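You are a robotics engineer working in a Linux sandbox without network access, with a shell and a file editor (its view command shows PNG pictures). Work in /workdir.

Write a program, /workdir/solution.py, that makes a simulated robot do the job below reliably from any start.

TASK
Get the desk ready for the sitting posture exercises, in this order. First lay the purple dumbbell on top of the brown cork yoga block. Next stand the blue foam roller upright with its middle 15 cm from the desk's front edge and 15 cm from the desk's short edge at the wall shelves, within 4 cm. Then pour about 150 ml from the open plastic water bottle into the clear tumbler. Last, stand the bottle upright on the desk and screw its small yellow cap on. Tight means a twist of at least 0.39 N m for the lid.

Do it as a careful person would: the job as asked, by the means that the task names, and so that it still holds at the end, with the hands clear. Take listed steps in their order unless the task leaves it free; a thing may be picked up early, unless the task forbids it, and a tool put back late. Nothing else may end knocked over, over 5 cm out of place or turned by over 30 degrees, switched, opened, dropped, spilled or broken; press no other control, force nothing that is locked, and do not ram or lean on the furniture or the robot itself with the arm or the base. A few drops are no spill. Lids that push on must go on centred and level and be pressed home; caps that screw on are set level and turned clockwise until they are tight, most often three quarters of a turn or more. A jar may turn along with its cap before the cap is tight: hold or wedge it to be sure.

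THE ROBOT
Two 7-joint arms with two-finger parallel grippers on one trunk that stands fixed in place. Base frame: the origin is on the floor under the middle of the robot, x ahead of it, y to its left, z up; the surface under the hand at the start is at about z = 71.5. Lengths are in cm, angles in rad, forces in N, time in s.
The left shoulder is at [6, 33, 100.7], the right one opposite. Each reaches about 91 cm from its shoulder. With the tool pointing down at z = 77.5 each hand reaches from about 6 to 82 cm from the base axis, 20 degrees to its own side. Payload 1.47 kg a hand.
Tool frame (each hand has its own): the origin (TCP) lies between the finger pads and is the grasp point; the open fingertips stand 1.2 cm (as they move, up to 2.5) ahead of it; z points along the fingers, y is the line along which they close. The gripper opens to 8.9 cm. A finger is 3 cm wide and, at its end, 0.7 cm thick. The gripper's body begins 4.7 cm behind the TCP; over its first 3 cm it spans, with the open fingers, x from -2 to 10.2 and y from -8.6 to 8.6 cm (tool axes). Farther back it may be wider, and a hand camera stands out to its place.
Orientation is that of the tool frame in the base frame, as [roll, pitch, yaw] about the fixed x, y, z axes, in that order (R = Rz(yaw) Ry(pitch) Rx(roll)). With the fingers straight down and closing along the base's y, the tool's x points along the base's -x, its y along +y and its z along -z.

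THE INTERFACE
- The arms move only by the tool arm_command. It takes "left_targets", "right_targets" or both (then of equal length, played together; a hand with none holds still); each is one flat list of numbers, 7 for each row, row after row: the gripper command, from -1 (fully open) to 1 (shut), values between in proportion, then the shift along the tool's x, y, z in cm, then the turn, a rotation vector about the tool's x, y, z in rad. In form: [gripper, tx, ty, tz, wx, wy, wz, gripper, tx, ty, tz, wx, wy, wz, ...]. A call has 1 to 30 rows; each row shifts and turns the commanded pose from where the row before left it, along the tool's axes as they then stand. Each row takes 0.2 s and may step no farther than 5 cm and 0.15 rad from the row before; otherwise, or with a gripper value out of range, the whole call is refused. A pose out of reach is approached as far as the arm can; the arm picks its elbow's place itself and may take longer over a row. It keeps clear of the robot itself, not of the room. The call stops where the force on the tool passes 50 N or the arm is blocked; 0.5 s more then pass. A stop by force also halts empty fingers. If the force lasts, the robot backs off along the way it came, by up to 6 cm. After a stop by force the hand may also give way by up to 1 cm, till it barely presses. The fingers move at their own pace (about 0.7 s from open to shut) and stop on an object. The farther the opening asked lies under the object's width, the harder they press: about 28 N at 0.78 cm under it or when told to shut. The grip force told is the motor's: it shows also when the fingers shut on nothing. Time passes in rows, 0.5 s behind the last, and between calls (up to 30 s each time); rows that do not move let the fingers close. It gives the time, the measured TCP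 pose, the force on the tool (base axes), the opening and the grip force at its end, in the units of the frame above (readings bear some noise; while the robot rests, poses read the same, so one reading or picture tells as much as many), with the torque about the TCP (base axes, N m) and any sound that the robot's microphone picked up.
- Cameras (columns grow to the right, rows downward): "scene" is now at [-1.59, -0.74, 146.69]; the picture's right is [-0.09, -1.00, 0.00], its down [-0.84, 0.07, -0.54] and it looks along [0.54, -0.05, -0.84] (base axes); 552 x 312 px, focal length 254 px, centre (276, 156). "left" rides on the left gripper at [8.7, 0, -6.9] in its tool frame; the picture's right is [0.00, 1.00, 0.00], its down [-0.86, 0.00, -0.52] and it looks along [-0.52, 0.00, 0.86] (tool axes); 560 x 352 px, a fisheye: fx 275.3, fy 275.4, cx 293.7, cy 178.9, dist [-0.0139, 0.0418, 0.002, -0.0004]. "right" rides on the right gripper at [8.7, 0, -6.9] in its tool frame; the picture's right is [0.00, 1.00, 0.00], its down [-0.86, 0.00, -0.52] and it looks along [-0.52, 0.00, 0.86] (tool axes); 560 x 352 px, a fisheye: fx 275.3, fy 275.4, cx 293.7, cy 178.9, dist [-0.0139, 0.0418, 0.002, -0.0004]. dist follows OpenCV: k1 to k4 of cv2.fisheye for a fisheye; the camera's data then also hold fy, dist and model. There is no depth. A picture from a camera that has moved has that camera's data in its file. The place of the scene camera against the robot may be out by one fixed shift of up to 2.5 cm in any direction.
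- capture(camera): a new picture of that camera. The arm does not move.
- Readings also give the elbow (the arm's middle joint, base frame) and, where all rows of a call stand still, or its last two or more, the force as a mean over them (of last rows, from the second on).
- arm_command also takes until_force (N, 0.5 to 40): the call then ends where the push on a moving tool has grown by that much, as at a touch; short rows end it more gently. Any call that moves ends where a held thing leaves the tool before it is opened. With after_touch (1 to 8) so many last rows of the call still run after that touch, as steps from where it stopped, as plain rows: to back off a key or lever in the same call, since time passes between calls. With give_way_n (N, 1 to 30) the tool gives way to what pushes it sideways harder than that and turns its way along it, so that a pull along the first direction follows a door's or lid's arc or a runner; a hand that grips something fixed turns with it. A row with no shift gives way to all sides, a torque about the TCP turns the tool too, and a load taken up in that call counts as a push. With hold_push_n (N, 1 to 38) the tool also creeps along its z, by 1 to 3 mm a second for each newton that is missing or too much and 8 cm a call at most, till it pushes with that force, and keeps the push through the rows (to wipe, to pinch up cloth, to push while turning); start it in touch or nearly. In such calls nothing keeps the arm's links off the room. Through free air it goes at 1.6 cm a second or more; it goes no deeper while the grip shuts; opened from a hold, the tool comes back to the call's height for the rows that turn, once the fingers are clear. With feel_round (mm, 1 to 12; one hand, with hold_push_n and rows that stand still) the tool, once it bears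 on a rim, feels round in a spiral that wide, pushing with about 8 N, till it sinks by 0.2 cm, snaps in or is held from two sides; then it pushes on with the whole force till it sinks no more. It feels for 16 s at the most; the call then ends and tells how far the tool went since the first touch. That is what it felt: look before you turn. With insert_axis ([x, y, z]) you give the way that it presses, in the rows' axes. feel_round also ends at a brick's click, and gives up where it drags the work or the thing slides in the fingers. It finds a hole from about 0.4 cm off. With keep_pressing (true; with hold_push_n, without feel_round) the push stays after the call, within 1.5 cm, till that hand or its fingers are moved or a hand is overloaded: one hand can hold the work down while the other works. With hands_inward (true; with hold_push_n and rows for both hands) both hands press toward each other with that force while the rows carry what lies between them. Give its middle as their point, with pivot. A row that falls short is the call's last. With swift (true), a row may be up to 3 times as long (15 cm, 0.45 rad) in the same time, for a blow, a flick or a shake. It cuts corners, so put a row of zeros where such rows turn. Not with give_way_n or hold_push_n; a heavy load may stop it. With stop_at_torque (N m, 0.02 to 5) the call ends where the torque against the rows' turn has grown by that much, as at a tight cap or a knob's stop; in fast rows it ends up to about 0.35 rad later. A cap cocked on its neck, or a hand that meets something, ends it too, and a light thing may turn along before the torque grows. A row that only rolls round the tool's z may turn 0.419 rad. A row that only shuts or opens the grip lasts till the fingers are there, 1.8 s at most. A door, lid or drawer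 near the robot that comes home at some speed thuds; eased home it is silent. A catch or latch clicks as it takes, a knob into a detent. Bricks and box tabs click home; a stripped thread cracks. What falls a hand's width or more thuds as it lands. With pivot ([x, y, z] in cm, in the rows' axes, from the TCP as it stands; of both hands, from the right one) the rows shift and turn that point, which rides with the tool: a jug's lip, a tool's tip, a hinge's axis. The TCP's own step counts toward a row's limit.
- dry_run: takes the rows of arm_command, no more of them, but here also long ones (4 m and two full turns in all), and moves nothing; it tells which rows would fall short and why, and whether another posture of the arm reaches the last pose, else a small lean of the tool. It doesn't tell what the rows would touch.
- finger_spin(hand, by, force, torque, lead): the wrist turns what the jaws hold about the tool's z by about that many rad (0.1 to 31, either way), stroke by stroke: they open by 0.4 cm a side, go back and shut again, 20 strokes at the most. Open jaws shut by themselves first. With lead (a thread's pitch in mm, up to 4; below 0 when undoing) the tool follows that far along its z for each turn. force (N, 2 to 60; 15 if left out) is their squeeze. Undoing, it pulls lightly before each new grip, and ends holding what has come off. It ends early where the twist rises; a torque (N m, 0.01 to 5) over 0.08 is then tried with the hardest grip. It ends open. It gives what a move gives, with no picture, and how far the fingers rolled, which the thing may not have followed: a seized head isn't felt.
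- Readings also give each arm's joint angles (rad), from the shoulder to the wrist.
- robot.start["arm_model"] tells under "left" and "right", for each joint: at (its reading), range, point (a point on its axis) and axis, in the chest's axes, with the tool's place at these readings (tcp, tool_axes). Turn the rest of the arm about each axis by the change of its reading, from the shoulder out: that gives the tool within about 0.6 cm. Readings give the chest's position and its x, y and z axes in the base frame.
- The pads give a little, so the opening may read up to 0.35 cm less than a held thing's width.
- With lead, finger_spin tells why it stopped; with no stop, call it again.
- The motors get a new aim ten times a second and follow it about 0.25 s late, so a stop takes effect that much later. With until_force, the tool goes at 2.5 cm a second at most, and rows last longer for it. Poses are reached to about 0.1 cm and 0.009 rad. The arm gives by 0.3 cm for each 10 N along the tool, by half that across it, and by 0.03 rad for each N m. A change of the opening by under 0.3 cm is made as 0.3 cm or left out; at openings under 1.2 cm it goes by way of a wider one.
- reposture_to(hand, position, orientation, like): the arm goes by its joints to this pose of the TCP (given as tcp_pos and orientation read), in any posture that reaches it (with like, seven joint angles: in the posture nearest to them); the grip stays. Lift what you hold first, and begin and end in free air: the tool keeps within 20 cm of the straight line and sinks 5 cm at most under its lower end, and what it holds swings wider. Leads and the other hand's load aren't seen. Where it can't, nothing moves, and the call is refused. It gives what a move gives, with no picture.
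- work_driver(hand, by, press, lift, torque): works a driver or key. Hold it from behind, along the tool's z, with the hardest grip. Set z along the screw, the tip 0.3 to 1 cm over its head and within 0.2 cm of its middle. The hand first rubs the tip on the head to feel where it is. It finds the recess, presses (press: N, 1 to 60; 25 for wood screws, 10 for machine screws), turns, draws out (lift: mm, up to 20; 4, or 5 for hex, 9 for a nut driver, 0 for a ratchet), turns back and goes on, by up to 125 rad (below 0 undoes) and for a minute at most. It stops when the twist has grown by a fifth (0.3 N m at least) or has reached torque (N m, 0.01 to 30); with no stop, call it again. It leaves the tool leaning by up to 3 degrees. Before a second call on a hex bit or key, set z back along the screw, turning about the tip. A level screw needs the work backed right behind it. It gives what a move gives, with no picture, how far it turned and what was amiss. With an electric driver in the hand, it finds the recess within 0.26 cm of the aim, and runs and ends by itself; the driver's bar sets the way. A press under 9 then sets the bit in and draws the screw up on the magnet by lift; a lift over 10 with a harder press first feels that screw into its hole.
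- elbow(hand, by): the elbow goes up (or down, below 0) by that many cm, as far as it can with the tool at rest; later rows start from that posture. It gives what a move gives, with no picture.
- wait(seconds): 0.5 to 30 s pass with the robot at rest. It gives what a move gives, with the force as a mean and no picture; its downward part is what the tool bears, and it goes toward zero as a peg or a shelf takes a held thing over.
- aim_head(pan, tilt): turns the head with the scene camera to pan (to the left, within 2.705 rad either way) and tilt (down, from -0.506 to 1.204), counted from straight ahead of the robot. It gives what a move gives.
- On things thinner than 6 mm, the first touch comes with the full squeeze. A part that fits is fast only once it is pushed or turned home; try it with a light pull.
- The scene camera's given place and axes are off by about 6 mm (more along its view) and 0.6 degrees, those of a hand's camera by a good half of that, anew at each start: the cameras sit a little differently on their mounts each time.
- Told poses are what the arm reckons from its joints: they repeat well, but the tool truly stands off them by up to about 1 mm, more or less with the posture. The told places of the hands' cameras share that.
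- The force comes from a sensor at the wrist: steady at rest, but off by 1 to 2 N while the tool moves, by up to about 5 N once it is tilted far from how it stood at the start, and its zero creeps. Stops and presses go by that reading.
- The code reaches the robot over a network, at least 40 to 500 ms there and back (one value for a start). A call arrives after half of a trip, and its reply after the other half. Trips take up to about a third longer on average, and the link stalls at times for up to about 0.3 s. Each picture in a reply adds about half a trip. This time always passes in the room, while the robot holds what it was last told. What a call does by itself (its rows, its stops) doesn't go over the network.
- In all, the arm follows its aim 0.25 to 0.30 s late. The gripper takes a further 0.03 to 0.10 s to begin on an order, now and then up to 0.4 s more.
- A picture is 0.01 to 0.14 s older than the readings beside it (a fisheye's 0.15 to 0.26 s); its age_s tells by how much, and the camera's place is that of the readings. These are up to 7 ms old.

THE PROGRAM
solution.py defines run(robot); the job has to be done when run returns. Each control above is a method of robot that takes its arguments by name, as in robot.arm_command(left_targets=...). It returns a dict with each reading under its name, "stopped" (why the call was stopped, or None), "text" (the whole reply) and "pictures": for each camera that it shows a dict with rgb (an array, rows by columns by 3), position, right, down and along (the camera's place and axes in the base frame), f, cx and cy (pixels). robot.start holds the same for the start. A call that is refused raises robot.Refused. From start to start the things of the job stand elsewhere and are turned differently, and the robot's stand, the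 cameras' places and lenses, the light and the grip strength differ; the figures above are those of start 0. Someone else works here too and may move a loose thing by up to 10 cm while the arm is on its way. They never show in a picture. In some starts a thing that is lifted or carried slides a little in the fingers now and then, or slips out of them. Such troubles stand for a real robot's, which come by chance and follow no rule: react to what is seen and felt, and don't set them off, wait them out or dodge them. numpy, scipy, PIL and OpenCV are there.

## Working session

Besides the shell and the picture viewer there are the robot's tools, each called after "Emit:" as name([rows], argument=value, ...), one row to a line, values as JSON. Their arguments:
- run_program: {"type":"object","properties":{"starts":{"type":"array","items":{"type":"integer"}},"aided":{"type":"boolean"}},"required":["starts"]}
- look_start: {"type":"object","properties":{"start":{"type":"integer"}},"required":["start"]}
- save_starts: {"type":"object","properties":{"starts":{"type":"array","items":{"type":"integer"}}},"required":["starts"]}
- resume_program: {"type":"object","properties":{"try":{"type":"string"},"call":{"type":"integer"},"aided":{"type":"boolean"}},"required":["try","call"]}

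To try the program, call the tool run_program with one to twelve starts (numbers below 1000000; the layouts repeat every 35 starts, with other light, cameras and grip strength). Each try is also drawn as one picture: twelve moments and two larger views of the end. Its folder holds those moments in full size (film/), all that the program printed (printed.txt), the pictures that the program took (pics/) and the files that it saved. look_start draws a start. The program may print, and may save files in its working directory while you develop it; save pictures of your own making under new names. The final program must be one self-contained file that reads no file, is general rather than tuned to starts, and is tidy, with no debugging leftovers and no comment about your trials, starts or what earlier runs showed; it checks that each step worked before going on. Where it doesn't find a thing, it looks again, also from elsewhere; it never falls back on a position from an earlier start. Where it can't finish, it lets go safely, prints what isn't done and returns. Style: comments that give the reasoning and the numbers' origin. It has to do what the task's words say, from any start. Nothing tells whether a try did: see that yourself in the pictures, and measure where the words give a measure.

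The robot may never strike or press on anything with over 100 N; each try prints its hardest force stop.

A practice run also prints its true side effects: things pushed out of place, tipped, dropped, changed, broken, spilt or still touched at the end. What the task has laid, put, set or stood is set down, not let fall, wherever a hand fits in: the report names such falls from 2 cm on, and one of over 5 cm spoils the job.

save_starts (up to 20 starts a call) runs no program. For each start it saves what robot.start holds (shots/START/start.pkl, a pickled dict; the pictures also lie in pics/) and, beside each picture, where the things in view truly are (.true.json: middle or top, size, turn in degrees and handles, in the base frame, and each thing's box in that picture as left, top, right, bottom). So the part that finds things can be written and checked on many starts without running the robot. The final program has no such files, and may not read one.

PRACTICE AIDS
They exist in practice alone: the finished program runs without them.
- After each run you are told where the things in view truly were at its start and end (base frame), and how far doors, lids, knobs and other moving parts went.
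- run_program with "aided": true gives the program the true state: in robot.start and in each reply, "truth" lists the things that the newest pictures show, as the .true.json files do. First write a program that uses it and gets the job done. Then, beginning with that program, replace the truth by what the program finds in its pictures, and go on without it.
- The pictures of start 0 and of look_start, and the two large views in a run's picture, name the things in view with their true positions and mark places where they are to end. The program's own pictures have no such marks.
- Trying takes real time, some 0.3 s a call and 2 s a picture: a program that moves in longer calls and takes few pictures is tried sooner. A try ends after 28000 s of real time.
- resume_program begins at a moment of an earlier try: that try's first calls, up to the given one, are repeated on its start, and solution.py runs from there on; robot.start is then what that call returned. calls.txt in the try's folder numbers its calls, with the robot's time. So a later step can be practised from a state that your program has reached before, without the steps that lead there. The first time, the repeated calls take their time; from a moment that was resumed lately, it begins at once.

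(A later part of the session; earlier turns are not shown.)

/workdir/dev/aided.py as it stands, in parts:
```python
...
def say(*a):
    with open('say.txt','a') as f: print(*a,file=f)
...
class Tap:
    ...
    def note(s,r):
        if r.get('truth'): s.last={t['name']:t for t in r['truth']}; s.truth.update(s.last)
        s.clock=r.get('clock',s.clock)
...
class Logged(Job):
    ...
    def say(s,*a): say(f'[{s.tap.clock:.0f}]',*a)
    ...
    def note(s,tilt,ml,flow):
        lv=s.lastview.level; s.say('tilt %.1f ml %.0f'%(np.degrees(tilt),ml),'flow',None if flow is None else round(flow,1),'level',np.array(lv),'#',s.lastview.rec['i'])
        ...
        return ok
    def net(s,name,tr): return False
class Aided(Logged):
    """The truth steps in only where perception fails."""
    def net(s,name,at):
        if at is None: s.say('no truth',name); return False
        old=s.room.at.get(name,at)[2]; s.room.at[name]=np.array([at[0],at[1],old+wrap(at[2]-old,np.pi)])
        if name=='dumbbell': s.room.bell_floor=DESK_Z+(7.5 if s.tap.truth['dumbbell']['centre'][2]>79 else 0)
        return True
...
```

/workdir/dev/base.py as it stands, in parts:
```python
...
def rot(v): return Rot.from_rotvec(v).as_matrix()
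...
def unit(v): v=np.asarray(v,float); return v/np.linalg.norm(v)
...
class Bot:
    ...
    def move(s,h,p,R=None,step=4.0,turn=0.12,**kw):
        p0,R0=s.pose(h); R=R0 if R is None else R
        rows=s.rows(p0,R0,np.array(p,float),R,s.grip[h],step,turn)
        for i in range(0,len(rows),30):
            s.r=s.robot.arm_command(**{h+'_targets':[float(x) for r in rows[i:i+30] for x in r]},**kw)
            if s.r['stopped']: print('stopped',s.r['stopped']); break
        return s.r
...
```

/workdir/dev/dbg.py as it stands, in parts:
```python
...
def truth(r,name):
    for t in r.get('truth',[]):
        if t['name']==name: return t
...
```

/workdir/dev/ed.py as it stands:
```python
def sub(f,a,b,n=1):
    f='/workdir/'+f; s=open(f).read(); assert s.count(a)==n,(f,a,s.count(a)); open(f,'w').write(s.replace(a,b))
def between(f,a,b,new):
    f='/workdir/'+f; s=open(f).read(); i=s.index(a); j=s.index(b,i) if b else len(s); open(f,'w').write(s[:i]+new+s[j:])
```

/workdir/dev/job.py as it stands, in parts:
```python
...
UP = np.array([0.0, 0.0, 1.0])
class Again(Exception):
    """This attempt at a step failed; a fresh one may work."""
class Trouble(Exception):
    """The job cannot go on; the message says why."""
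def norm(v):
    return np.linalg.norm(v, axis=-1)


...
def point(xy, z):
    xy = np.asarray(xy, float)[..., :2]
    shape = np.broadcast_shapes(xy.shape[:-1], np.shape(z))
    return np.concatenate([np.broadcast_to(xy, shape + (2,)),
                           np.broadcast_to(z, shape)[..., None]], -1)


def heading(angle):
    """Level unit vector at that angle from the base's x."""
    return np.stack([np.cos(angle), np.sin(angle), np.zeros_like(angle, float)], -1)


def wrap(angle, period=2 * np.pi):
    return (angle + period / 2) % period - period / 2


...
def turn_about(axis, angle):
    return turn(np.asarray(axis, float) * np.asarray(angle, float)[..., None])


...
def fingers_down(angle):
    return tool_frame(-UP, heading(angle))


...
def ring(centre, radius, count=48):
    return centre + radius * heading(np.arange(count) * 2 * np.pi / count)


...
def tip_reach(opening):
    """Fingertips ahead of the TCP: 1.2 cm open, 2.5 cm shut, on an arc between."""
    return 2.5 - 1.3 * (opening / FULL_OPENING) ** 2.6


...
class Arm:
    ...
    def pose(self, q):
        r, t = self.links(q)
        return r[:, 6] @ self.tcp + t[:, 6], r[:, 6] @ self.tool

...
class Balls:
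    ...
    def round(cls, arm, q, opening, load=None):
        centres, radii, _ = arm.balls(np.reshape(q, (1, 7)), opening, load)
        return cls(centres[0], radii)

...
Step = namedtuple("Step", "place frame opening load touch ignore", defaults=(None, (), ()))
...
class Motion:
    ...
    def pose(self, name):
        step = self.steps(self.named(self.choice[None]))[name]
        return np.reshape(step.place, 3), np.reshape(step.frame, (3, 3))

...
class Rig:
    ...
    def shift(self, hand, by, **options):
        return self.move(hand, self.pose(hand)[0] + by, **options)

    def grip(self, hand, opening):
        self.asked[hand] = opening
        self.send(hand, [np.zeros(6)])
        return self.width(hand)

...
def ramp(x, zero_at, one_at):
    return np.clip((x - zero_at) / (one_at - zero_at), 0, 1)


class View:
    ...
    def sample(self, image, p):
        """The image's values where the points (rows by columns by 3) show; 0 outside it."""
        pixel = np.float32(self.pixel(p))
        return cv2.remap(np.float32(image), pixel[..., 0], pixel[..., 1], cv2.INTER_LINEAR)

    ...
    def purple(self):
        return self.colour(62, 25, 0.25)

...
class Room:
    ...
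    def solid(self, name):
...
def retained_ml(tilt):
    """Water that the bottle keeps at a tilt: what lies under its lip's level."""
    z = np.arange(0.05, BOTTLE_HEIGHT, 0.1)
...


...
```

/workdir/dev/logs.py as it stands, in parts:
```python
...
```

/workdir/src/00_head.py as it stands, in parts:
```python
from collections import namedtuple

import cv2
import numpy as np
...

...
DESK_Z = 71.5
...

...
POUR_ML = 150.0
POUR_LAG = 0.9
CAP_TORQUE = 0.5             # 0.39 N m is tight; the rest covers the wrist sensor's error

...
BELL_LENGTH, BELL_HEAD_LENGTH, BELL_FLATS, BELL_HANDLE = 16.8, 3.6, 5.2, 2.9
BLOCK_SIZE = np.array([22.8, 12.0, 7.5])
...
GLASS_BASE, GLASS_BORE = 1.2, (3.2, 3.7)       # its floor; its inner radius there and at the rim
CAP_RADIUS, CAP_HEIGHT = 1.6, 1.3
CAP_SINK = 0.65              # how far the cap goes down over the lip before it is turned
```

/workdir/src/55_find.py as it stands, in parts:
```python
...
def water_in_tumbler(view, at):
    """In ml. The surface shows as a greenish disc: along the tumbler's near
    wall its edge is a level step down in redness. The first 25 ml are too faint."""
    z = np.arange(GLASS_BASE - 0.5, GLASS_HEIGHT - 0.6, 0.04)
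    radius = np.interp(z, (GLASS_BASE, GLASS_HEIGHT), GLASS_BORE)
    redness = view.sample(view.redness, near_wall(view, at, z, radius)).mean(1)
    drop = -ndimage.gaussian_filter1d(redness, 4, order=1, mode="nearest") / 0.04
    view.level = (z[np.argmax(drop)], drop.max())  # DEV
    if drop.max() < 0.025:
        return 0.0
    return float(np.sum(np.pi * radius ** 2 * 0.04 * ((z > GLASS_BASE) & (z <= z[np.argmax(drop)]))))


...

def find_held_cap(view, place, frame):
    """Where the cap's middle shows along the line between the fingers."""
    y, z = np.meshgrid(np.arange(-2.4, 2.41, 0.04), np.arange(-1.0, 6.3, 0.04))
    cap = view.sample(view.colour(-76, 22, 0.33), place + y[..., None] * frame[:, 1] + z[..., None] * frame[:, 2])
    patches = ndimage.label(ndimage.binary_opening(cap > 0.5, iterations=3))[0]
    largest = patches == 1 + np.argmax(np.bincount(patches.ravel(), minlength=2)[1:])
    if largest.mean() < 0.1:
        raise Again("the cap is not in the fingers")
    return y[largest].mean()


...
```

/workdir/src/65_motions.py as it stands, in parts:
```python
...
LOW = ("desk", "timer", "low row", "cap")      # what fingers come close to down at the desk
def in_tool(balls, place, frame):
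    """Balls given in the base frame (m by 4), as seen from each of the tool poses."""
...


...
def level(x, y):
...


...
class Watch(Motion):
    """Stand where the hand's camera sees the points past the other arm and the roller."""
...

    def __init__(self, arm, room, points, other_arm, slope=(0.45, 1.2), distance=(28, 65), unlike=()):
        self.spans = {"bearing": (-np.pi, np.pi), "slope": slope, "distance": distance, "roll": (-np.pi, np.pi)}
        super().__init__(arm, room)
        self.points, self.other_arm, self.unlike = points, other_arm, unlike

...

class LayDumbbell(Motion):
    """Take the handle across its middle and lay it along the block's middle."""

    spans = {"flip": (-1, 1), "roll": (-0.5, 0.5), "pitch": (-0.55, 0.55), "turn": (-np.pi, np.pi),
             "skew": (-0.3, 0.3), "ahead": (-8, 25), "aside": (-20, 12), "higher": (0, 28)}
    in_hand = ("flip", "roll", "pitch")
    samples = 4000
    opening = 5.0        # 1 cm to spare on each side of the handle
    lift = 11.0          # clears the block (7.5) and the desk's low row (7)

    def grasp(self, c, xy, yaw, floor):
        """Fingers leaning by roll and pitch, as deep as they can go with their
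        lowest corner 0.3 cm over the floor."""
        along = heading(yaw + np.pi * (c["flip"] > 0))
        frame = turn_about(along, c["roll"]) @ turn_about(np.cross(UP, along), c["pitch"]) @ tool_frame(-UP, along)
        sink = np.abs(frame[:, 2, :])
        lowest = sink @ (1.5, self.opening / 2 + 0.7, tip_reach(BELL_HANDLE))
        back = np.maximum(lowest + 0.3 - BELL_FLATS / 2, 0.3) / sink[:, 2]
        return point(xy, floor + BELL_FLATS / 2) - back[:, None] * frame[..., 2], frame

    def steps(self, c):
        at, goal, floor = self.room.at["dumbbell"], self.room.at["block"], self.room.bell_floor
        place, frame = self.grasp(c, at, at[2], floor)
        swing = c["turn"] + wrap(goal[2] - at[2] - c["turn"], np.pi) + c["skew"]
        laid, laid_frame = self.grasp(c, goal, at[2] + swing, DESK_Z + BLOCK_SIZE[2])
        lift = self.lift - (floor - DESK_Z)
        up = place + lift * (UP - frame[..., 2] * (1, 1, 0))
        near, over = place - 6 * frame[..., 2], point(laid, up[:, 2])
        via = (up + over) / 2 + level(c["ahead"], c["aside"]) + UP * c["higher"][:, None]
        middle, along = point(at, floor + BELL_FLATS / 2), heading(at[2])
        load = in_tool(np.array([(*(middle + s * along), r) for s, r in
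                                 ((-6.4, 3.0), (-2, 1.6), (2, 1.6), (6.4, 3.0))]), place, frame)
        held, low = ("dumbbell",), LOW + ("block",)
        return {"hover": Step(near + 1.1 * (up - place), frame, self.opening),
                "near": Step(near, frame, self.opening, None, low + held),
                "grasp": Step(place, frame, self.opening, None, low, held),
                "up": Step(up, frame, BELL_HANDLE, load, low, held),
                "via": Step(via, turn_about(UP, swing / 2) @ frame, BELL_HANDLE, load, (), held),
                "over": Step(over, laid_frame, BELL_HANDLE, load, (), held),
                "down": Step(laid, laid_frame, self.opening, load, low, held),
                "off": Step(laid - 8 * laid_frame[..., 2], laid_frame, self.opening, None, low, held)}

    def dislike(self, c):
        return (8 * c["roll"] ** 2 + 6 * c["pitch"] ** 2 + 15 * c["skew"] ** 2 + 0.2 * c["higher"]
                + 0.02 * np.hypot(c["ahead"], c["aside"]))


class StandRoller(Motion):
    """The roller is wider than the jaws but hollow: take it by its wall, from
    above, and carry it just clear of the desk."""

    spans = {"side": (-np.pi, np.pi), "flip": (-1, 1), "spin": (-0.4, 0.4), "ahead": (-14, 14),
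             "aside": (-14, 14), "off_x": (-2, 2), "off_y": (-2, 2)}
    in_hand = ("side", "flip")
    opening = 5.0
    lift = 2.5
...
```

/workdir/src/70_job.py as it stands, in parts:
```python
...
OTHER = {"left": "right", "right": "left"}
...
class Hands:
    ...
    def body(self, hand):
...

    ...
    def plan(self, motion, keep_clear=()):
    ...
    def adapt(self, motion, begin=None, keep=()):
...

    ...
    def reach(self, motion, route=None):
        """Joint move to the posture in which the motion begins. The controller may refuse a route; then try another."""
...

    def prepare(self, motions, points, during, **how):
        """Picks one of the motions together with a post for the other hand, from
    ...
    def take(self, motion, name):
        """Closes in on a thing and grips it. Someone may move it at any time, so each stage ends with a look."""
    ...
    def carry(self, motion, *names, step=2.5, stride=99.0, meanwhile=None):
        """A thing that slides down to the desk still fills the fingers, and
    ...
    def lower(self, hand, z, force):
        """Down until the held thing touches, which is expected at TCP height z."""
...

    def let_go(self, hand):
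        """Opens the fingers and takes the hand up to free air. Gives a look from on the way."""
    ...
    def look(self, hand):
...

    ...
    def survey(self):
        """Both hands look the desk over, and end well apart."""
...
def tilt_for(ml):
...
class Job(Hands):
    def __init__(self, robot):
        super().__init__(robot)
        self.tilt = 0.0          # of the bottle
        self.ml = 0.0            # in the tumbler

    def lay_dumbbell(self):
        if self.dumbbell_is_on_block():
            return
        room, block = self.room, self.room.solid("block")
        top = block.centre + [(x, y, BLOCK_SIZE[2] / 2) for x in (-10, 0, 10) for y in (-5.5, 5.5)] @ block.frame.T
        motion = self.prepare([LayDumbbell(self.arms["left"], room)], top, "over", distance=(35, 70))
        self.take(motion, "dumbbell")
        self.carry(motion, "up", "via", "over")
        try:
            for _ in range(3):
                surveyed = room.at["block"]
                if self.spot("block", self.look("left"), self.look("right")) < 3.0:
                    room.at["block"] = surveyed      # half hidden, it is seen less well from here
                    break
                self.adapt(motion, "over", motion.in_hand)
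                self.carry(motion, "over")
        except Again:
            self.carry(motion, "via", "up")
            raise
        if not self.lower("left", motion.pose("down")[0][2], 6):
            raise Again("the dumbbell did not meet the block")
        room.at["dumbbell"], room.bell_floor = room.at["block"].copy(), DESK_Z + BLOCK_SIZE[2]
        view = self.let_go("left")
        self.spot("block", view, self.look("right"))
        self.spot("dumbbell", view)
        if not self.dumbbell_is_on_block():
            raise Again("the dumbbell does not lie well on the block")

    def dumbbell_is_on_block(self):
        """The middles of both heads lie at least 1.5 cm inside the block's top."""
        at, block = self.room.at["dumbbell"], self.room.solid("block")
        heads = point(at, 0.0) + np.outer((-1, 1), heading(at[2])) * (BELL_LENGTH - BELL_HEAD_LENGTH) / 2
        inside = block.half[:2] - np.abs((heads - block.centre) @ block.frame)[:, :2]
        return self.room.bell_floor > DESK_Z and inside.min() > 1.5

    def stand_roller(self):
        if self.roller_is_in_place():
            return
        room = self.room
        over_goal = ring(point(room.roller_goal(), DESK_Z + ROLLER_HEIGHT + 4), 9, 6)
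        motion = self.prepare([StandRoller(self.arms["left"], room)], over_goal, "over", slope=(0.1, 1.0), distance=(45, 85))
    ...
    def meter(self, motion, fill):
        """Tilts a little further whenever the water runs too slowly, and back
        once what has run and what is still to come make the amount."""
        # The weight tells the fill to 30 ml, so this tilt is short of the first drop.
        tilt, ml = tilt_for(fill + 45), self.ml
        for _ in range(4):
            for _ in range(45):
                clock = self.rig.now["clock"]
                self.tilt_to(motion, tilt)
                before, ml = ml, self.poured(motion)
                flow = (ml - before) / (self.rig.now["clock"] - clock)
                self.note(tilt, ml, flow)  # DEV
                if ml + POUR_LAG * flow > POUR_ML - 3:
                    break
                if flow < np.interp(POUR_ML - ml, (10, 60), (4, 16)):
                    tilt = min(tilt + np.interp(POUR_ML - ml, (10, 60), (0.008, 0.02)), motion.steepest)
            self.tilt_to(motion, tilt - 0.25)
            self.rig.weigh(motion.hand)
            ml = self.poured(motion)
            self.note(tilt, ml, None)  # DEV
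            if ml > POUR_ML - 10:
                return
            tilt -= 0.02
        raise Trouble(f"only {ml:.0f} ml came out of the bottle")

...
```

View /workdir/tmp/a.png

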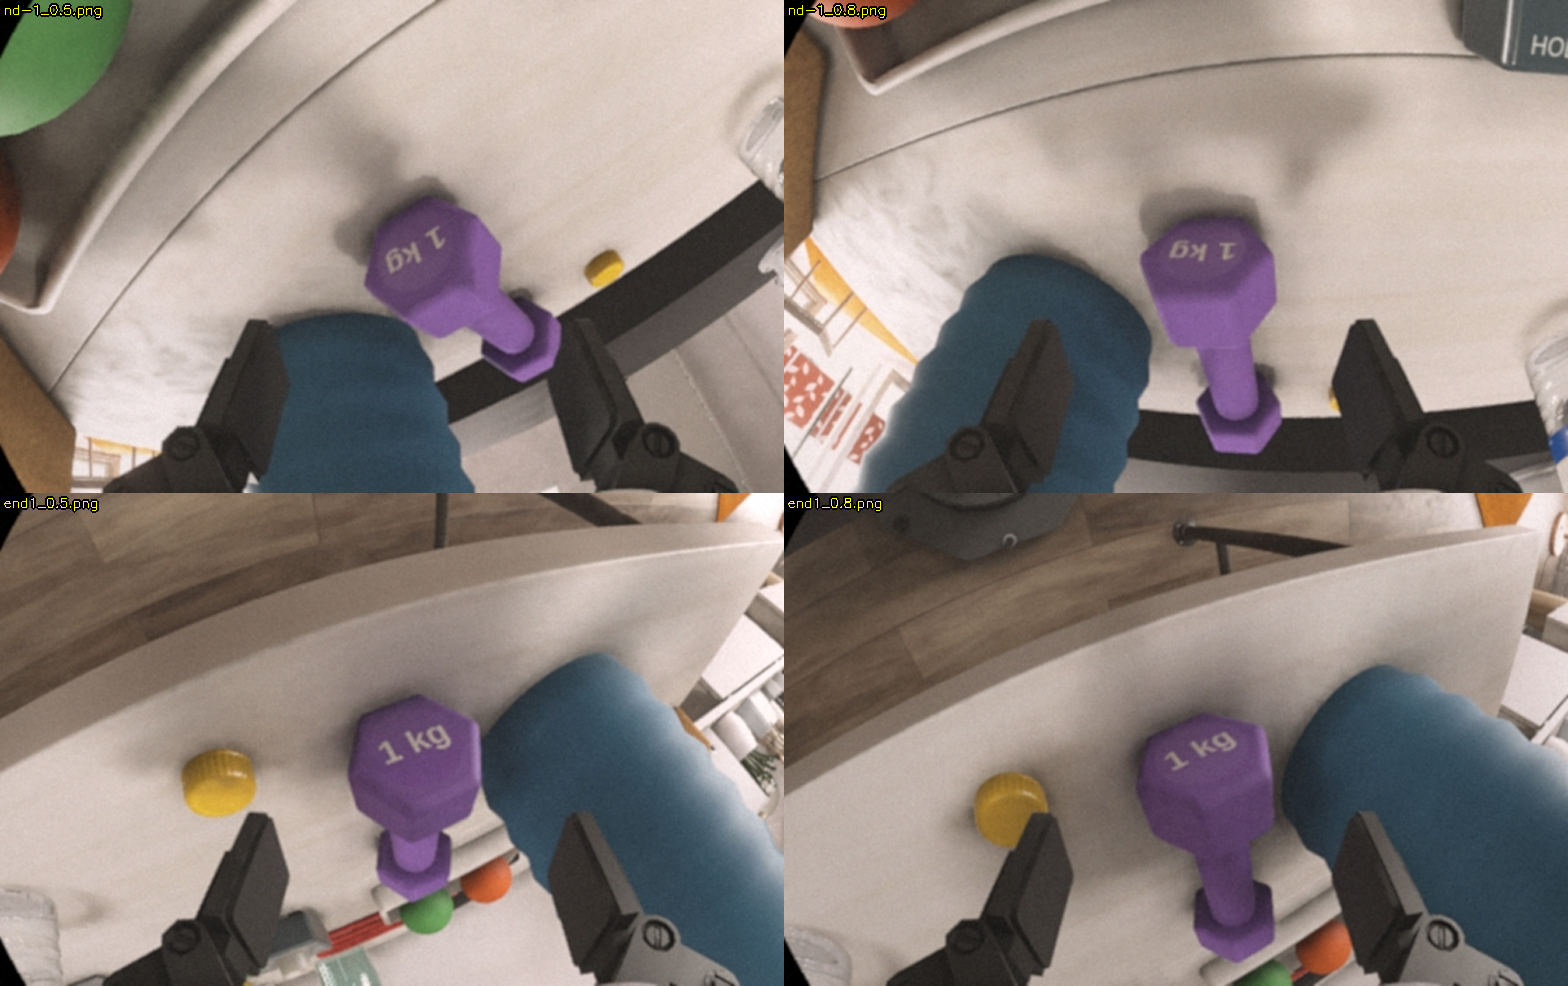

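```bash
cd /workdir; cat dev/ed.py; cat dev/dry.py; python3 - <<'E'
import sys; sys.path.insert(0,'dev')
from job import *
for t in (70,78,82,84,86,88,90,93,96,99): print(t,round(retained_ml(np.radians(t))))
E
```

```text
def sub(f,a,b,n=1):
    f='/workdir/'+f; s=open(f).read(); assert s.count(a)==n,(f,a,s.count(a)); open(f,'w').write(s.replace(a,b))
def between(f,a,b,new):
    f='/workdir/'+f; s=open(f).read(); i=s.index(a); j=s.index(b,i) if b else len(s); open(f,'w').write(s[:i]+new+s[j:])
"""Offline run of the job's planning on a kinematic stand-in."""
import sys,time,traceback; sys.path.insert(0,'/workdir/dev')
import job as J; from job import *; from summ import *
np.set_printoptions(precision=2,suppress=True,linewidth=170)
from t5 import room_of
W={'dumbbell':2.88,'roller':2.09,'bottle':5.95,'cap':3.1}
class FakeRobot:
    class Refused(Exception): pass
    def __init__(s,start): s.start=start
class FakeRig(Rig):
    def __init__(s,robot,job):
        s.now=dict(robot.start); s.robot=robot; s.job=job
        s.arms={h:Arm(h,robot.start) for h in OTHER}; s.asked={h:8.9 for h in OTHER}; s.q={h:np.array(s.now[h+'_joint angles']) for h in OTHER}; s.w=dict(s.asked)
    def pose(s,h): p,f=s.arms[h].pose(s.q[h][None]); return p[0],f[0]
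    def joints(s,h): return s.q[h]
    def width(s,h): return s.w[h]
    def send(s,h,rows,**o):
        p,f=s.pose(h)
        for r in rows:
            r=np.array(r); p=p+f@r[:3]; f=f@turn(r[3:]); q,m=s.arms[h].follow(s.q[h][None],p[None],f[None],4); s.q[h]=q[0]
            if m[0]>0.2: s.job.say('SHORT',h,m); return 'short'
        s.now['clock']+=0.2*len(rows)+0.5
    def grip(s,h,o):
        s.asked[h]=o; s.w[h]=o if o else W[s.job.held[h][0]]; return s.w[h]
    def weigh(s,h): return 0
    def swing(s,h,route):
        s.job.travel+=sum(np.abs(b-a).max() for a,b in zip([s.q[h]]+route,route))
        s.q[h]=route[-1]; return True
    def screw(s,h,t): return 4.5,True
class Dry(Job):
    def __init__(s,robot,start,mover):
        super().__init__(robot); s.rig=FakeRig(robot,s); s.arms=s.rig.arms; s.true=room_of(start); s.out=[]; s.mover=mover; s.travel=0; s.seen={}; s.r2=np.random.default_rng(start)
    def say(s,*a): s.out.append(' '.join(map(str,a)))
    def note(s,*a): pass
    def look(s,h): return type('V',(),dict(position=s.rig.pose(h)[0]))
    def find_corner(s,v): return s.true.corner
    def sight(s,name,views,near=None):
        s.seen[name]=s.seen.get(name,0)+1
        if name==s.mover and s.seen[name]==2+(s.r2.random()<0.5):
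            for _ in range(200):
                at=s.room.at[name]+heading(s.r2.uniform(0,7))*s.r2.uniform(5,10); r={'roller':7,'block':10,'dumbbell':8,'bottle':3.2,'tumbler':4,'cap':1.6}[name]
                if at[0]>s.room.corner[0]+r and at[1]<s.room.corner[1]-r and all(o.distance(point(at,DESK_Z+1.))>r+1 for k,o in s.room.obstacles().items() if k not in(name,'desk')):
                    s.say('MOVED',name,at-s.room.at[name]); s.room.at[name]=at; s.mover=None; break
        if name not in s.room.at: s.room.at[name]=s.true.at[name]
        s.stale.discard(name)
        return True
    def check_weight(s,*a): return 3.2
    def lower(s,h,z,f): s.rig.move(h,point(s.rig.pose(h)[0],z)); return 'touch'
    def meter(s,m,fill): s.tilt_to(m,m.steepest)
    def cap_in_hand(s,h): return np.zeros(2)
    def __getattr__(s,k): raise AttributeError(k)
for name in ('plan','adapt'):
    def wrapit(name,f):
        def g(m,*a,**k):
            t=time.time(); ok=f(m,*a,**k)
            if (name=='plan' and not isinstance(m,(Survey))) or ok is False or isinstance(m,StandBottle): CUR.say(f'  {name} {type(m).__name__} {m.hand[0]} {ok} ({m.cost:.1f}, {m.gap:.1f})',m.choice,round(time.time()-t,1))
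            return ok
        return g
    setattr(Motion,name,wrapit(name,getattr(Motion,name)))
_jr=J.joint_route
def jr(arm,a,b,op,obs,rng,direct=True):
    r=_jr(arm,a,b,op,obs,rng,direct)
    if r is None and clearance(arm,b[None],op,obs)[0]>-1:
        CUR.say('NO ROUTE',arm.name,a,b,clearance(arm,np.array([a,b]),op,obs)); import pickle; pickle.dump((arm,a,b,op,obs),open(f'/workdir/tmp/route_{abs(hash(a.tobytes()))%10000}.pkl','wb'))
    return r
J.joint_route=jr
def one(a):
    global CUR
    start,mover=a; import io,contextlib; buf=io.StringIO(); t=time.time()
    CUR=Dry(FakeRobot(load(start)),start,mover)
    with contextlib.redirect_stdout(buf):
        try: J.run(CUR.rig.robot,lambda r:CUR)
        except Exception: print(traceback.format_exc())
    txt=[l for l in buf.getvalue().splitlines() if not l.startswith(('screw ','seat '))]
    return f'== {start} {mover} {time.time()-t:.0f}s travel {CUR.travel:.0f} bottle {CUR.room.at.get("bottle",np.zeros(3))[:2]}: '+' | '.join(txt)+'\n'+'\n'.join(CUR.out)
if __name__=='__main__':
    from multiprocessing import Pool
    S=[s for s in starts() if s<35] if sys.argv[1]=='all' else [int(x) for x in sys.argv[1].split(',')]
    movers=sys.argv[2].split(',') if len(sys.argv)>2 else [None]
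    with Pool(2) as p:
        for r in p.imap(one,[(s,movers[i%len(movers)]) for i,s in enumerate(S)]): print(r,flush=True)
70 467
78 394
82 316
84 271
86 224
88 177
90 132
93 71
96 27
99 7
```

```bash
cd /workdir; cat > tmp/e.py <<'E'
import sys; sys.path.insert(0,'/workdir/dev')
from ed import *
sub('src/00_head.py','POUR_LAG = 0.9\n','')
sub('src/00_head.py','''CAP_SINK = 0.65              # how far the cap goes down over the lip before it is turned
''','''CAP_SINK = 0.65              # how far the cap goes down over the lip before it is turned

GLASS_ML_PER_CM = 40.5       # the bottle's loss of weight against the rise in the tumbler
POUR_LAG = 0.9               # s that water still runs after a picture: its age, the link, the arm's delay
''')
sub('src/55_find.py','''    if drop.max() < 0.025:
        return 0.0
    return float(np.sum(np.pi * radius ** 2 * 0.04 * ((z > GLASS_BASE) & (z <= z[np.argmax(drop)]))))
''','''    return GLASS_ML_PER_CM * max(z[np.argmax(drop)] - GLASS_BASE, 0.0) if drop.max() > 0.025 else 0.0
''')
sub('src/55_find.py','''def find_held_cap(''','''def print_on_dumbbell(view, middle, outward):
    """The pale "1 kg" on an end face as if seen head-on, centred; None if it does not show."""
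    across, down = np.meshgrid(*[np.arange(-64, 65) * 0.05] * 2)
    face = middle + across[..., None] * np.cross(UP, outward) - down[..., None] * UP
    inside = ndimage.binary_fill_holes(view.sample(view.purple(), face) > 0.5)
    inside = ndimage.binary_erosion(inside, iterations=4) & (np.hypot(across, down) < 2.3)
    if inside.mean() < 0.3:      # the whole disc is 0.4 of the patch
        return None
    saturation = view.sample(view.saturation, face)
    ink = inside * ramp(saturation / np.median(saturation[inside]), 0.8, 0.4)
    if ink.mean() < 0.005:
        return None
    ink = ndimage.gaussian_filter(ndimage.shift(ink, 64 - np.array(ndimage.center_of_mass(ink)), order=1), 1.5)
    return ink / np.linalg.norm(ink)


def sixths_between(before, after):
    """By how many sixths of a turn, anticlockwise, the one print is turned from the other."""
    return max(range(-2, 4), key=lambda k: np.sum(after * ndimage.rotate(before, 60 * k, reshape=False, order=1)))


def find_held_cap(''')
sub('src/65_motions.py','''    def __init__(self, arm, room, points, other_arm, slope=(0.45, 1.2), distance=(28, 65), unlike=()):
        self.spans = {"bearing": (-np.pi, np.pi), "slope"''','''    def __init__(self, arm, room, points, other_arm, slope=(0.45, 1.2), distance=(28, 65), unlike=(),
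                 bearing=(-np.pi, np.pi)):
        self.spans = {"bearing": bearing, "slope"''')
between('src/65_motions.py','class LayDumbbell','class StandRoller','''class LayDumbbell(Motion):
    """Take the handle across its middle and lay it along the block's middle."""

    spans = {"flip": (-1, 1), "roll": (-0.5, 0.5), "pitch": (-0.55, 0.55), "turn": (-np.pi, np.pi),
             "skew": (-0.3, 0.3), "ahead": (-8, 25), "aside": (-20, 12), "higher": (0, 28)}
    in_hand = ("flip", "roll", "pitch")
    samples = 4000
    opening = 5.0        # 1 cm to spare on each side of the handle
    faces = 0            # by how many faces of its heads it is rolled on the way

    def goal(self, c):
        """Where its middle is to lie, how far it turns on the way, and at what height it travels."""
        at, block = self.room.at["dumbbell"], self.room.at["block"]
        swing = c["turn"] + wrap(block[2] - at[2] - c["turn"], np.pi) + c["skew"]
        laid = point(block, DESK_Z + BLOCK_SIZE[2] + BELL_FLATS / 2)
        return laid, swing, laid[2] + 3.0        # also clears the desk's low row

    def setback(self, frame):
        """From the TCP to the handle's axis: leaning fingers go as deep as
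        they can, open or shut, with their lowest corner 0.25 cm over the floor."""
        sink = np.abs(frame[:, 2, :])
        lowest = np.maximum(*(sink @ (1.5, gap / 2 + 0.7, tip_reach(gap)) for gap in (self.opening, BELL_HANDLE)))
        return (lowest + 0.25 - BELL_FLATS / 2) / sink[:, 2]

    def steps(self, c):
        at = self.room.at["dumbbell"]
        middle, along = point(at, self.room.bell_floor + BELL_FLATS / 2), heading(at[2])
        frame = (turn_about(along, c["roll"]) @ turn_about(np.cross(UP, along), c["pitch"])
                 @ fingers_down(at[2] + np.pi * (c["flip"] > 0)))
        goal, swing, height = self.goal(c)
        via_frame, laid_frame = (turn_about(UP, share * swing) @ turn_about(along, share * self.faces * np.pi / 3) @ frame
                                 for share in (0.5, 1.0))
        back = np.maximum(self.setback(frame), self.setback(laid_frame))[:, None]
        place, laid = middle - back * frame[..., 2], goal - back * laid_frame[..., 2]
        away = UP - frame[..., 2] * (1, 1, 0)
        near, up = place - 6 * frame[..., 2], place + (height - middle[2]) * away
        over = laid + (height - goal[..., 2:]) * UP
        via = (up + over) / 2 + level(c["ahead"], c["aside"]) + UP * c["higher"][:, None]
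        load = in_tool(np.array([(*(middle + s * along), r) for s, r in
                                 ((-6.4, 3.0), (-2, 1.6), (2, 1.6), (6.4, 3.0))]), place, frame)
        held, low = ("dumbbell",), LOW + ("block",)
        return {"hover": Step(near + 12 * away, frame, self.opening),
                "near": Step(near, frame, self.opening, None, low + held),
                "grasp": Step(place, frame, self.opening, None, low, held),
                "up": Step(up, frame, BELL_HANDLE, load, low, held),
                "via": Step(via, via_frame, BELL_HANDLE, load, ("desk",), held),
                "over": Step(over, laid_frame, BELL_HANDLE, load, ("desk",), held),
                "down": Step(laid, laid_frame, self.opening, load, low, held),
                "off": Step(laid - 8 * laid_frame[..., 2], laid_frame, self.opening, None, low, held)}

    def dislike(self, c):
        # Upright fingers reach farthest past the handle and hold it best.
        return (12 * c["roll"] ** 2 + 8 * c["pitch"] ** 2 + 15 * c["skew"] ** 2 + 0.2 * c["higher"]
                + 0.02 * np.hypot(c["ahead"], c["aside"]))


class RollDumbbell(LayDumbbell):
    """Take it leaning one way and lay it on a free spot of the desk leaning
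    the other way, on the next face of its heads. With no faces, just make room for that."""

    def __init__(self, arm, room, faces):
        self.faces = faces
        self.spans = {**self.spans, "roll": sorted((-0.42 * faces, -0.63 * faces)) if faces else self.spans["roll"],
                      "turn": (-1.6, 1.6), "ahead": (-8, 8), "aside": (-8, 8), "higher": (0, 8),
                      "behind front": (10, 22), "from left": (10, 80)}
        del self.spans["skew"]
        super().__init__(arm, room)

    def draw(self, n, rng):
        return rng.uniform(self.low, self.high, (n, len(self.low)))

    def spot(self, c):
        return self.room.corner + np.stack([c["behind front"], -c["from left"]], -1)

    def goal(self, c):
        return point(self.spot(c), DESK_Z + BELL_FLATS / 2), c["turn"], self.room.bell_floor + BELL_FLATS / 2 + 2.0

    def dislike(self, c):
        spot = self.spot(c)
        cost = 0.08 * norm(spot - self.room.at["dumbbell"][:2]) + 0.5 * np.abs(c["turn"]) + 0.5 * c["higher"]
        for name, wanted in (("cap", 13), ("bottle", 20), ("tumbler", 16), ("roller", 24), ("block", 21)):
            cost = cost + (0.2 if self.faces else 1.0) * np.maximum(wanted - norm(spot - self.room.at[name][:2]), 0)
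        return cost + 8 * c["pitch"] ** 2 + 0.05 * np.hypot(c["ahead"], c["aside"])


''')
between('src/70_job.py','    def lay_dumbbell(self):','    def dumbbell_is_on_block','''    def lay_dumbbell(self):
        room = self.room
        for _ in range(5):
            faces = self.faces_rolled()
            if not faces:
                break
            self.roll_dumbbell(faces)
        if self.dumbbell_is_on_block():
            return
        block = room.solid("block")
        top = block.centre + [(x, y, BLOCK_SIZE[2] / 2) for x in (-10, 0, 10) for y in (-5.5, 5.5)] @ block.frame.T
        motion = self.prepare([LayDumbbell(self.arms["left"], room)], top, "over", distance=(35, 70))
        self.take(motion, "dumbbell")
        with self.following_dumbbell("left"):
            self.carry(motion, "up", "via", "over")
            try:
                for _ in range(3):
                    surveyed = room.at["block"]
                    if self.spot("block", self.look("left"), self.look("right")) < 3.0:
                        room.at["block"] = surveyed      # half hidden, it is seen less well from here
                        break
                    self.adapt(motion, "over", motion.in_hand)
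                    self.carry(motion, "over")
            except Again:
                self.carry(motion, "via", "up")
                raise
            if not self.lower("left", motion.pose("down")[0][2], 6):
                raise Again("the dumbbell did not meet the block")
        room.bell_floor = DESK_Z + BLOCK_SIZE[2]
        view = self.let_go("left")
        self.spot("dumbbell", view)
        if not self.dumbbell_is_on_block():
            raise Again("the dumbbell does not lie well on the block")

    @contextmanager
    def following_dumbbell(self, hand):
        """Notes where the hand has taken it, and which end is which, also if it slips out."""
        sign = np.sign(self.rig.pose(hand)[1][:, 0] @ heading(self.room.at["dumbbell"][2]))
        try:
            yield
        finally:
            place, frame = self.rig.pose(hand)
            self.room.at["dumbbell"] = point(place, np.arctan2(sign * frame[1, 0], sign * frame[0, 0]))

    def faces_rolled(self):
        """By how many faces of its heads the dumbbell has rolled since it was
        first seen, as it does when it slips out of the fingers. The print on
        its ends tells; that on one end is upside down to that on the other."""
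        room = self.room
        near_end = -1 if np.cos(room.at["dumbbell"][2]) > 0 else 1
        for end, hand in [(end, hand) for end in (near_end, near_end, -near_end) for hand in ("left", "right")]:
            def face():
                outward = end * heading(room.at["dumbbell"][2])
                return point(room.at["dumbbell"], room.bell_floor + BELL_FLATS / 2) + BELL_LENGTH / 2 * outward, outward

            facing, other = np.arctan2(*face()[1][1::-1]), self.body(OTHER[hand])
            watch = Watch(self.arms[hand], room, face()[0][None], other, (0.55, 0.85), (17, 25),
                          bearing=(facing - 0.5, facing + 0.5))
            try:
                self.reach(self.plan(watch, [other]))
                view = self.look(hand)
                ink = print_on_dumbbell(view, *face()) if self.spot("dumbbell", view) < 3.0 else None
            except Again:
                continue
            if ink is not None:
                ink = ink[::end, ::end]
                self.first_print = ink if self.first_print is None else self.first_print
                return end * sixths_between(self.first_print, ink)
        return 0

    def roll_dumbbell(self, faces):
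        """One face back toward the one it lay on."""
        ways = [-np.sign(faces)] if abs(faces) < 3 else [1, -1]
        for way, hand in [(way, hand) for way in ways + [0] for hand in ("left", "right")]:
            try:
                motion = self.prepare([RollDumbbell(self.arms[hand], self.room, way)],
                                      ring(point(self.room.at["dumbbell"], DESK_Z + 3), 6, 4), "grasp", distance=(45, 80))
                break
            except Again:
                continue
        else:
            return
        self.take(motion, "dumbbell")
        with self.following_dumbbell(hand):
            self.carry(motion, "up", "via", "over", step=1.5, stride=8.0)
            if not self.lower(hand, motion.pose("down")[0][2], 6):
                raise Again("the dumbbell did not meet the desk")
        self.room.bell_floor = DESK_Z
        self.spot("dumbbell", self.let_go(hand))

''')
sub('src/70_job.py','''        self.tilt = 0.0          # of the bottle
''','''        self.first_print = None      # on the dumbbell's end, as it lay at first
        self.tilt = 0.0          # of the bottle
''')
sub('src/00_head.py','from collections import namedtuple\n','from collections import namedtuple\nfrom contextlib import contextmanager\n')
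sub('src/70_job.py','''                self.note(tilt, ml, flow)  # DEV
''','''                self.note(tilt, ml, flow)  # DEV
                # Water runs about 0.07 rad later than its level reaches the lip. Never pour blind.
                if not ml and tilt > tilt_for(fill - 100) + 0.1:
                    raise Trouble("no water shows in the tumbler")
''')
sub('dev/aided.py','''    def net(s,name,tr): return False
''','''    def net(s,name,tr): return False
    def faces_rolled(s):
        k=super().faces_rolled(); s.lastview.rec['uses'].append('print'); t=s.tap.truth.get('dumbbell')
        s.say('faces rolled',k,'true tilt',t and t['tilt'],'#',s.lastview.rec['i'],'' if s.first_print is not None else 'NO PRINT'); return k
''')
E
python3 tmp/e.py; python3 dev/build.py; cat > solution.py <<'E'
import sys; sys.path.insert(0,'/workdir/dev')
import aided; from job import *; import job as J, pickle
def run(robot):
    j=aided.Aided(aided.Tap(robot)); j.survey()
    try:
        j.faces_rolled()
        for k in range(4):
            j.roll_dumbbell(-1); j.faces_rolled()
    finally: pickle.dump(j.log,open('log.pkl','wb'))
E
```

```text
(no output)
```

Emit:
run_program(starts=[0], aided=true)

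```text
start 0: the program crashed; ended at 61 s after 35 calls; force stops 0; side effects: dumbbell tipped; picture: runs/021_start0/film.png
truly, at the start (base frame, cm): dumbbell middle [37.0, 3.0, 74.1], turned 0.0 degrees; yoga block middle [58.4, 35.2, 75.2], turned -59.0 degrees; foam roller middle [37.0, 15.0, 86.5], turned -90.0 degrees; desk top [66.5, -30.0, 71.5], turned -90.0 degrees; water bottle middle [32.2, -21.8, 82.1], turned -127.0 degrees; tumbler middle [39.4, -41.1, 76.1], turned -98.0 degrees; start key middle [55.7, -19.5, 75.1], slid to -0.0 (shut 0.0, open 0.2); timer dial middle [57.4, -11.6, 75.9], turned to 0.0 degrees (shut 0.0, open 270.0); stretch timer middle [57.0, -15.0, 73.3], turned -90.0 degrees; hourglass middle [68.5, -25.5, 77.7], turned -90.0 degrees
truly, at the end (base frame, cm): dumbbell middle [38.6, -9.0, 74.1], turned -76.0 degrees; yoga block middle [58.4, 35.2, 75.2], turned -59.0 degrees; foam roller middle [37.0, 15.0, 86.5], turned -90.0 degrees; desk top [66.5, -30.0, 71.5], turned -90.0 degrees; water bottle middle [32.2, -21.8, 82.1], turned -127.0 degrees; tumbler middle [39.4, -41.1, 76.1], turned -98.0 degrees; lid middle [29.0, -5.0, 72.1], turned -90.0 degrees; timer dial middle [57.4, -11.6, 75.9], turned to 0.0 degrees (shut 0.0, open 270.0); stretch timer middle [57.0, -15.0, 73.3], turned -90.0 degrees; massage ball middle [61.0, 4.0, 75.2], turned -90.0 degrees; ball tray middle [61.0, 8.0, 73.0], turned -90.0 degrees; massage ball middle [61.0, 12.0, 75.2], turned -90.0 degrees; hourglass middle [68.5, -25.5, 77.7], turned -90.0 degrees; resistance tube grip middle [69.8, 14.6, 72.8], turned -90.0 degrees; resistance tube middle [78.8, 0.7, 72.1]
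truly, parts that move: start key slides from 0 (shut) to 2 (open) mm: -0 at the start, -0 to -0 on the way, -0 at the end; timer dial turns from 0 (shut) to 270 (open) degrees: 0 at the start, 0 to 0 on the way, 0 at the end
Traceback (most recent call last):
  File "solution.py", line 8, in run
    j.roll_dumbbell(-1); j.faces_rolled()
    ~~~~~~~~~~~~~~~^^^^
  File "/workdir/dev/job.py", line 1845, in roll_dumbbell
    self.carry(motion, "up", "via", "over", step=1.5, stride=8.0)
    ~~~~~~~~~~^^^^^^^^^^^^^^^^^^^^^^^^^^^^^^^^^^^^^^^^^^^^^^^^^^^
  File "/workdir/dev/job.py", line 1612, in carry
    raise Again(stopped)
job.Again: stopped in row 10 (left hand): the held thing left the tool; the commanded pose is now the measured one
```

```bash
cd /workdir; cat runs/021_start0/say.txt; python3 dev/logs.py 021_start0 'range(4,12)' 0.75; tail -12 runs/021_start0/calls.txt
```

```text
[10] saw cap [28.81 -4.97  0.  ] [0, 1, 2, 3]
[19] faces rolled 0 true tilt 0 # 4 
REFUSED reposture_to it found no way there; nothing moved
[41] prepared RollDumbbell left cost 6.8 gap 1.9 [ 0.97 -0.6  -0.12 -1.4   0.99 -2.56  0.12 14.8  54.4 ]
[51] took dumbbell width 2.88 unloaded 0.2
[54] weight 9.95 width 2.88
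[57] weight 9.86 width 2.88
   [61] arm_command stopped in row 10 (left hand): the held thing left the tool; the commanded pose is now the
23 44.3 s arm_command
24 44.4 s capture
25 45.5 s arm_command
26 48.5 s arm_command
27 48.6 s capture
28 50.1 s wait
29 51.3 s arm_command
30 52.5 s arm_command
31 53.6 s wait
32 56.4 s arm_command
33 57.4 s wait
34 60.6 s arm_command
```

View /workdir/runs/021_start0/film.png

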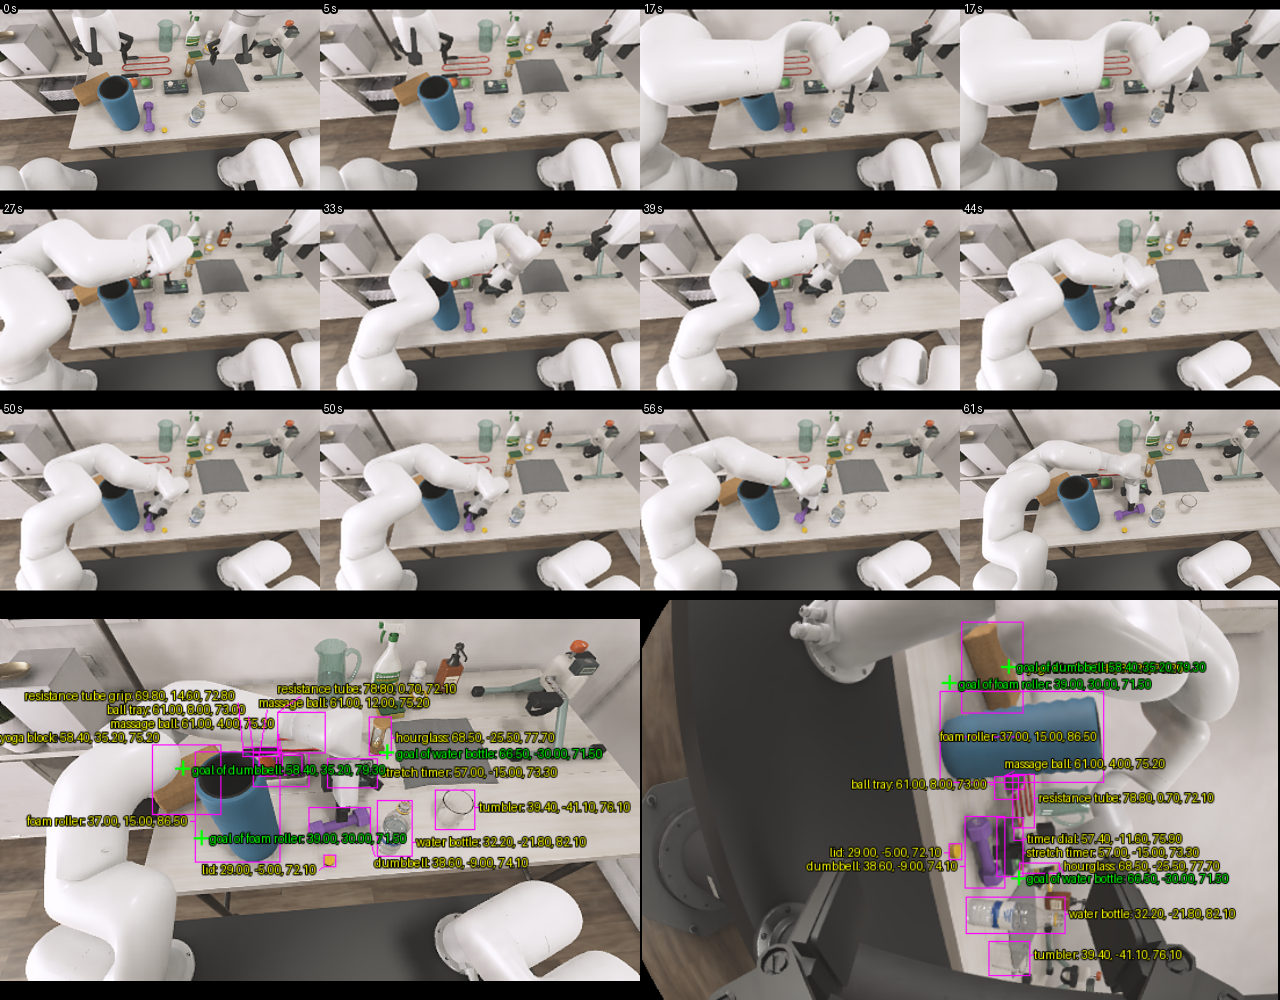

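```bash
cd /workdir; cat > solution.py <<'E'
import sys,pickle; sys.path.insert(0,'/workdir/dev')
from base import *
def run(robot):
    b=Bot(robot); b.grip['left']=1
    def tell(tag):
        b.r=robot.wait(seconds=0.5)
        r=robot.capture(camera='left'); t=[x for x in r['truth'] if x['name']=='dumbbell'][0]
        p,R=b.pose('left'); print(tag,b.r['clock'],np.round(p,1),'in hand',np.round((np.array(t['centre'])-p)@R,2),'z',t['centre'][2],t['tilt'],b.r['left_grasp_force'],b.r['left_gripper_width'],b.r['left_force'],b.r['left_wrist_torque'])
    tell('start')
    p,R=b.pose('left'); along=unit(R[:,0]*[1,1,0])
    goal=np.array([38.8,-9.4,p[2]])
    s=np.sign(np.cross(R[:,2],[0,0,-1])@along)
    for k in range(1,9):
        b.move('left',p+(goal-p)*k/8,rot(np.array([0,0,-0.7*k/8]))@rot(along*s*0.52*k/8)@R,step=1.5,turn=0.1); tell(k)
E
```

```text
(no output)
```

Emit:
resume_program(try="021_start0", call=33, aided=true)

```text
start 0: the program ran to its end; ended at 77 s after 26 calls; force stops 0; side effects: dumbbell tipped; dumbbell is still touched; picture: runs/022_start0/film.png
truly, at the start (base frame, cm): dumbbell middle [37.0, 3.0, 74.1], turned 0.0 degrees; yoga block middle [58.4, 35.2, 75.2], turned -59.0 degrees; foam roller middle [37.0, 15.0, 86.5], turned -90.0 degrees; desk top [66.5, -30.0, 71.5], turned -90.0 degrees; water bottle middle [32.2, -21.8, 82.1], turned -127.0 degrees; tumbler middle [39.4, -41.1, 76.1], turned -98.0 degrees; start key middle [55.7, -19.5, 75.1], slid to -0.0 (shut 0.0, open 0.2); timer dial middle [57.4, -11.6, 75.9], turned to 0.0 degrees (shut 0.0, open 270.0); stretch timer middle [57.0, -15.0, 73.3], turned -90.0 degrees; hourglass middle [68.5, -25.5, 77.7], turned -90.0 degrees
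truly, at the end (base frame, cm): dumbbell middle [39.0, -8.5, 74.1], turned -64.0 degrees; yoga block middle [58.4, 35.2, 75.2], turned -59.0 degrees; foam roller middle [37.0, 15.0, 86.5], turned -90.0 degrees; desk top [66.5, -30.0, 71.5], turned -90.0 degrees; water bottle middle [32.2, -21.8, 82.1], turned -127.0 degrees; tumbler middle [39.4, -41.1, 76.1], turned -98.0 degrees; lid middle [29.0, -5.0, 72.1], turned -90.0 degrees; timer dial middle [57.4, -11.6, 75.9], turned to 0.0 degrees (shut 0.0, open 270.0); stretch timer middle [57.0, -15.0, 73.3], turned -90.0 degrees; start key middle [55.7, -19.5, 75.1], slid to -0.0 (shut 0.0, open 0.2); massage ball middle [61.0, 4.0, 75.2], turned -90.0 degrees; ball tray middle [61.0, 8.0, 73.0], turned -90.0 degrees; massage ball middle [61.0, 12.0, 75.2], turned -90.0 degrees; hourglass middle [68.5, -25.5, 77.7], turned -90.0 degrees; resistance tube grip middle [69.8, 14.6, 72.8], turned -90.0 degrees; resistance tube middle [78.8, 0.7, 72.1]
truly, parts that move: start key slides from 0 (shut) to 2 (open) mm: -0 at the start, -0 to -0 on the way, -0 at the end; timer dial turns from 0 (shut) to 270 (open) degrees: 0 at the start, 0 to 0 on the way, 0 at the end
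start 58.3 [39.3 -7.  77.6] in hand [ 0.44 -0.01  2.21] z 75.4 31 28.1 2.88 [0.2, -0.3, -9.8] [0.05, 0.05, 0.0]
1 60.5 [39.2 -7.4 77.6] in hand [ 0.34 -0.02  2.23] z 75.4 34 28.6 2.88 [0.1, -0.2, -9.6] [0.03, 0.03, 0.0]
2 62.7 [39.1 -7.6 77.6] in hand [ 0.35 -0.02  2.19] z 75.4 39 27.9 2.88 [0.1, 0.0, -9.8] [0.02, 0.01, 0.0]
3 64.9 [39.1 -7.9 77.7] in hand [ 0.45 -0.02  2.16] z 75.5 42 28.2 2.88 [0.3, -0.1, -10.1] [0.05, 0.04, 0.01]
4 67.1 [39.  -8.3 77.6] in hand [ 0.38 -0.06  2.18] z 75.4 45 28.0 2.88 [0.2, 0.0, -9.9] [0.02, 0.0, 0.0]
stopped stopped in row 2 (left hand): the held thing left the tool; the commanded pose is now the measured one
5 70.1 [39.4 -8.6 78.2] in hand [ 0.21 -0.63  4.05] z 74.1 60 22.4 0.0 [0.8, -0.3, 0.1] [0.05, 0.12, -0.01]
6 72.3 [39.  -8.9 78. ] in hand [ 0.05 -1.36  3.66] z 74.1 60 22.6 0.0 [1.9, 0.8, 5.9] [-0.02, 0.01, 0.02]
7 74.5 [38.8 -9.  77.7] in hand [-0.05 -1.6   3.3 ] z 74.1 60 22.7 0.0 [0.8, 2.1, 9.2] [0.08, 0.04, -0.01]
8 76.6 [38.9 -9.3 77.6] in hand [-0.32 -1.74  3.15] z 74.1 60 22.6 0.0 [0.8, 4.0, 9.8] [0.22, 0.06, -0.04]
```

```bash
cd /workdir; cat > solution.py <<'E'
import sys,pickle; sys.path.insert(0,'/workdir/dev')
from base import *
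def run(robot):
    b=Bot(robot); b.grip['left']=1
    def tell(tag):
        b.r=robot.wait(seconds=0.5)
        r=robot.capture(camera='left'); t=[x for x in r['truth'] if x['name']=='dumbbell'][0]
        p,R=b.pose('left'); print(tag,b.r['clock'],np.round(p,1),'in hand',np.round((np.array(t['centre'])-p)@R,2),'z',t['centre'][2],t['tilt'],b.r['left_grasp_force'],b.r['left_gripper_width'],b.r['left_force'],b.r['left_wrist_torque'])
    tell('start')
    p,R=b.pose('left'); away=np.array([0,0,1])-R[:,2]*[1,1,0]
    for k in range(1,12):
        r=b.move('left',p+away*k,R,step=1.0); tell(k)
        if r['stopped']: break
E
```

```text
(no output)
```

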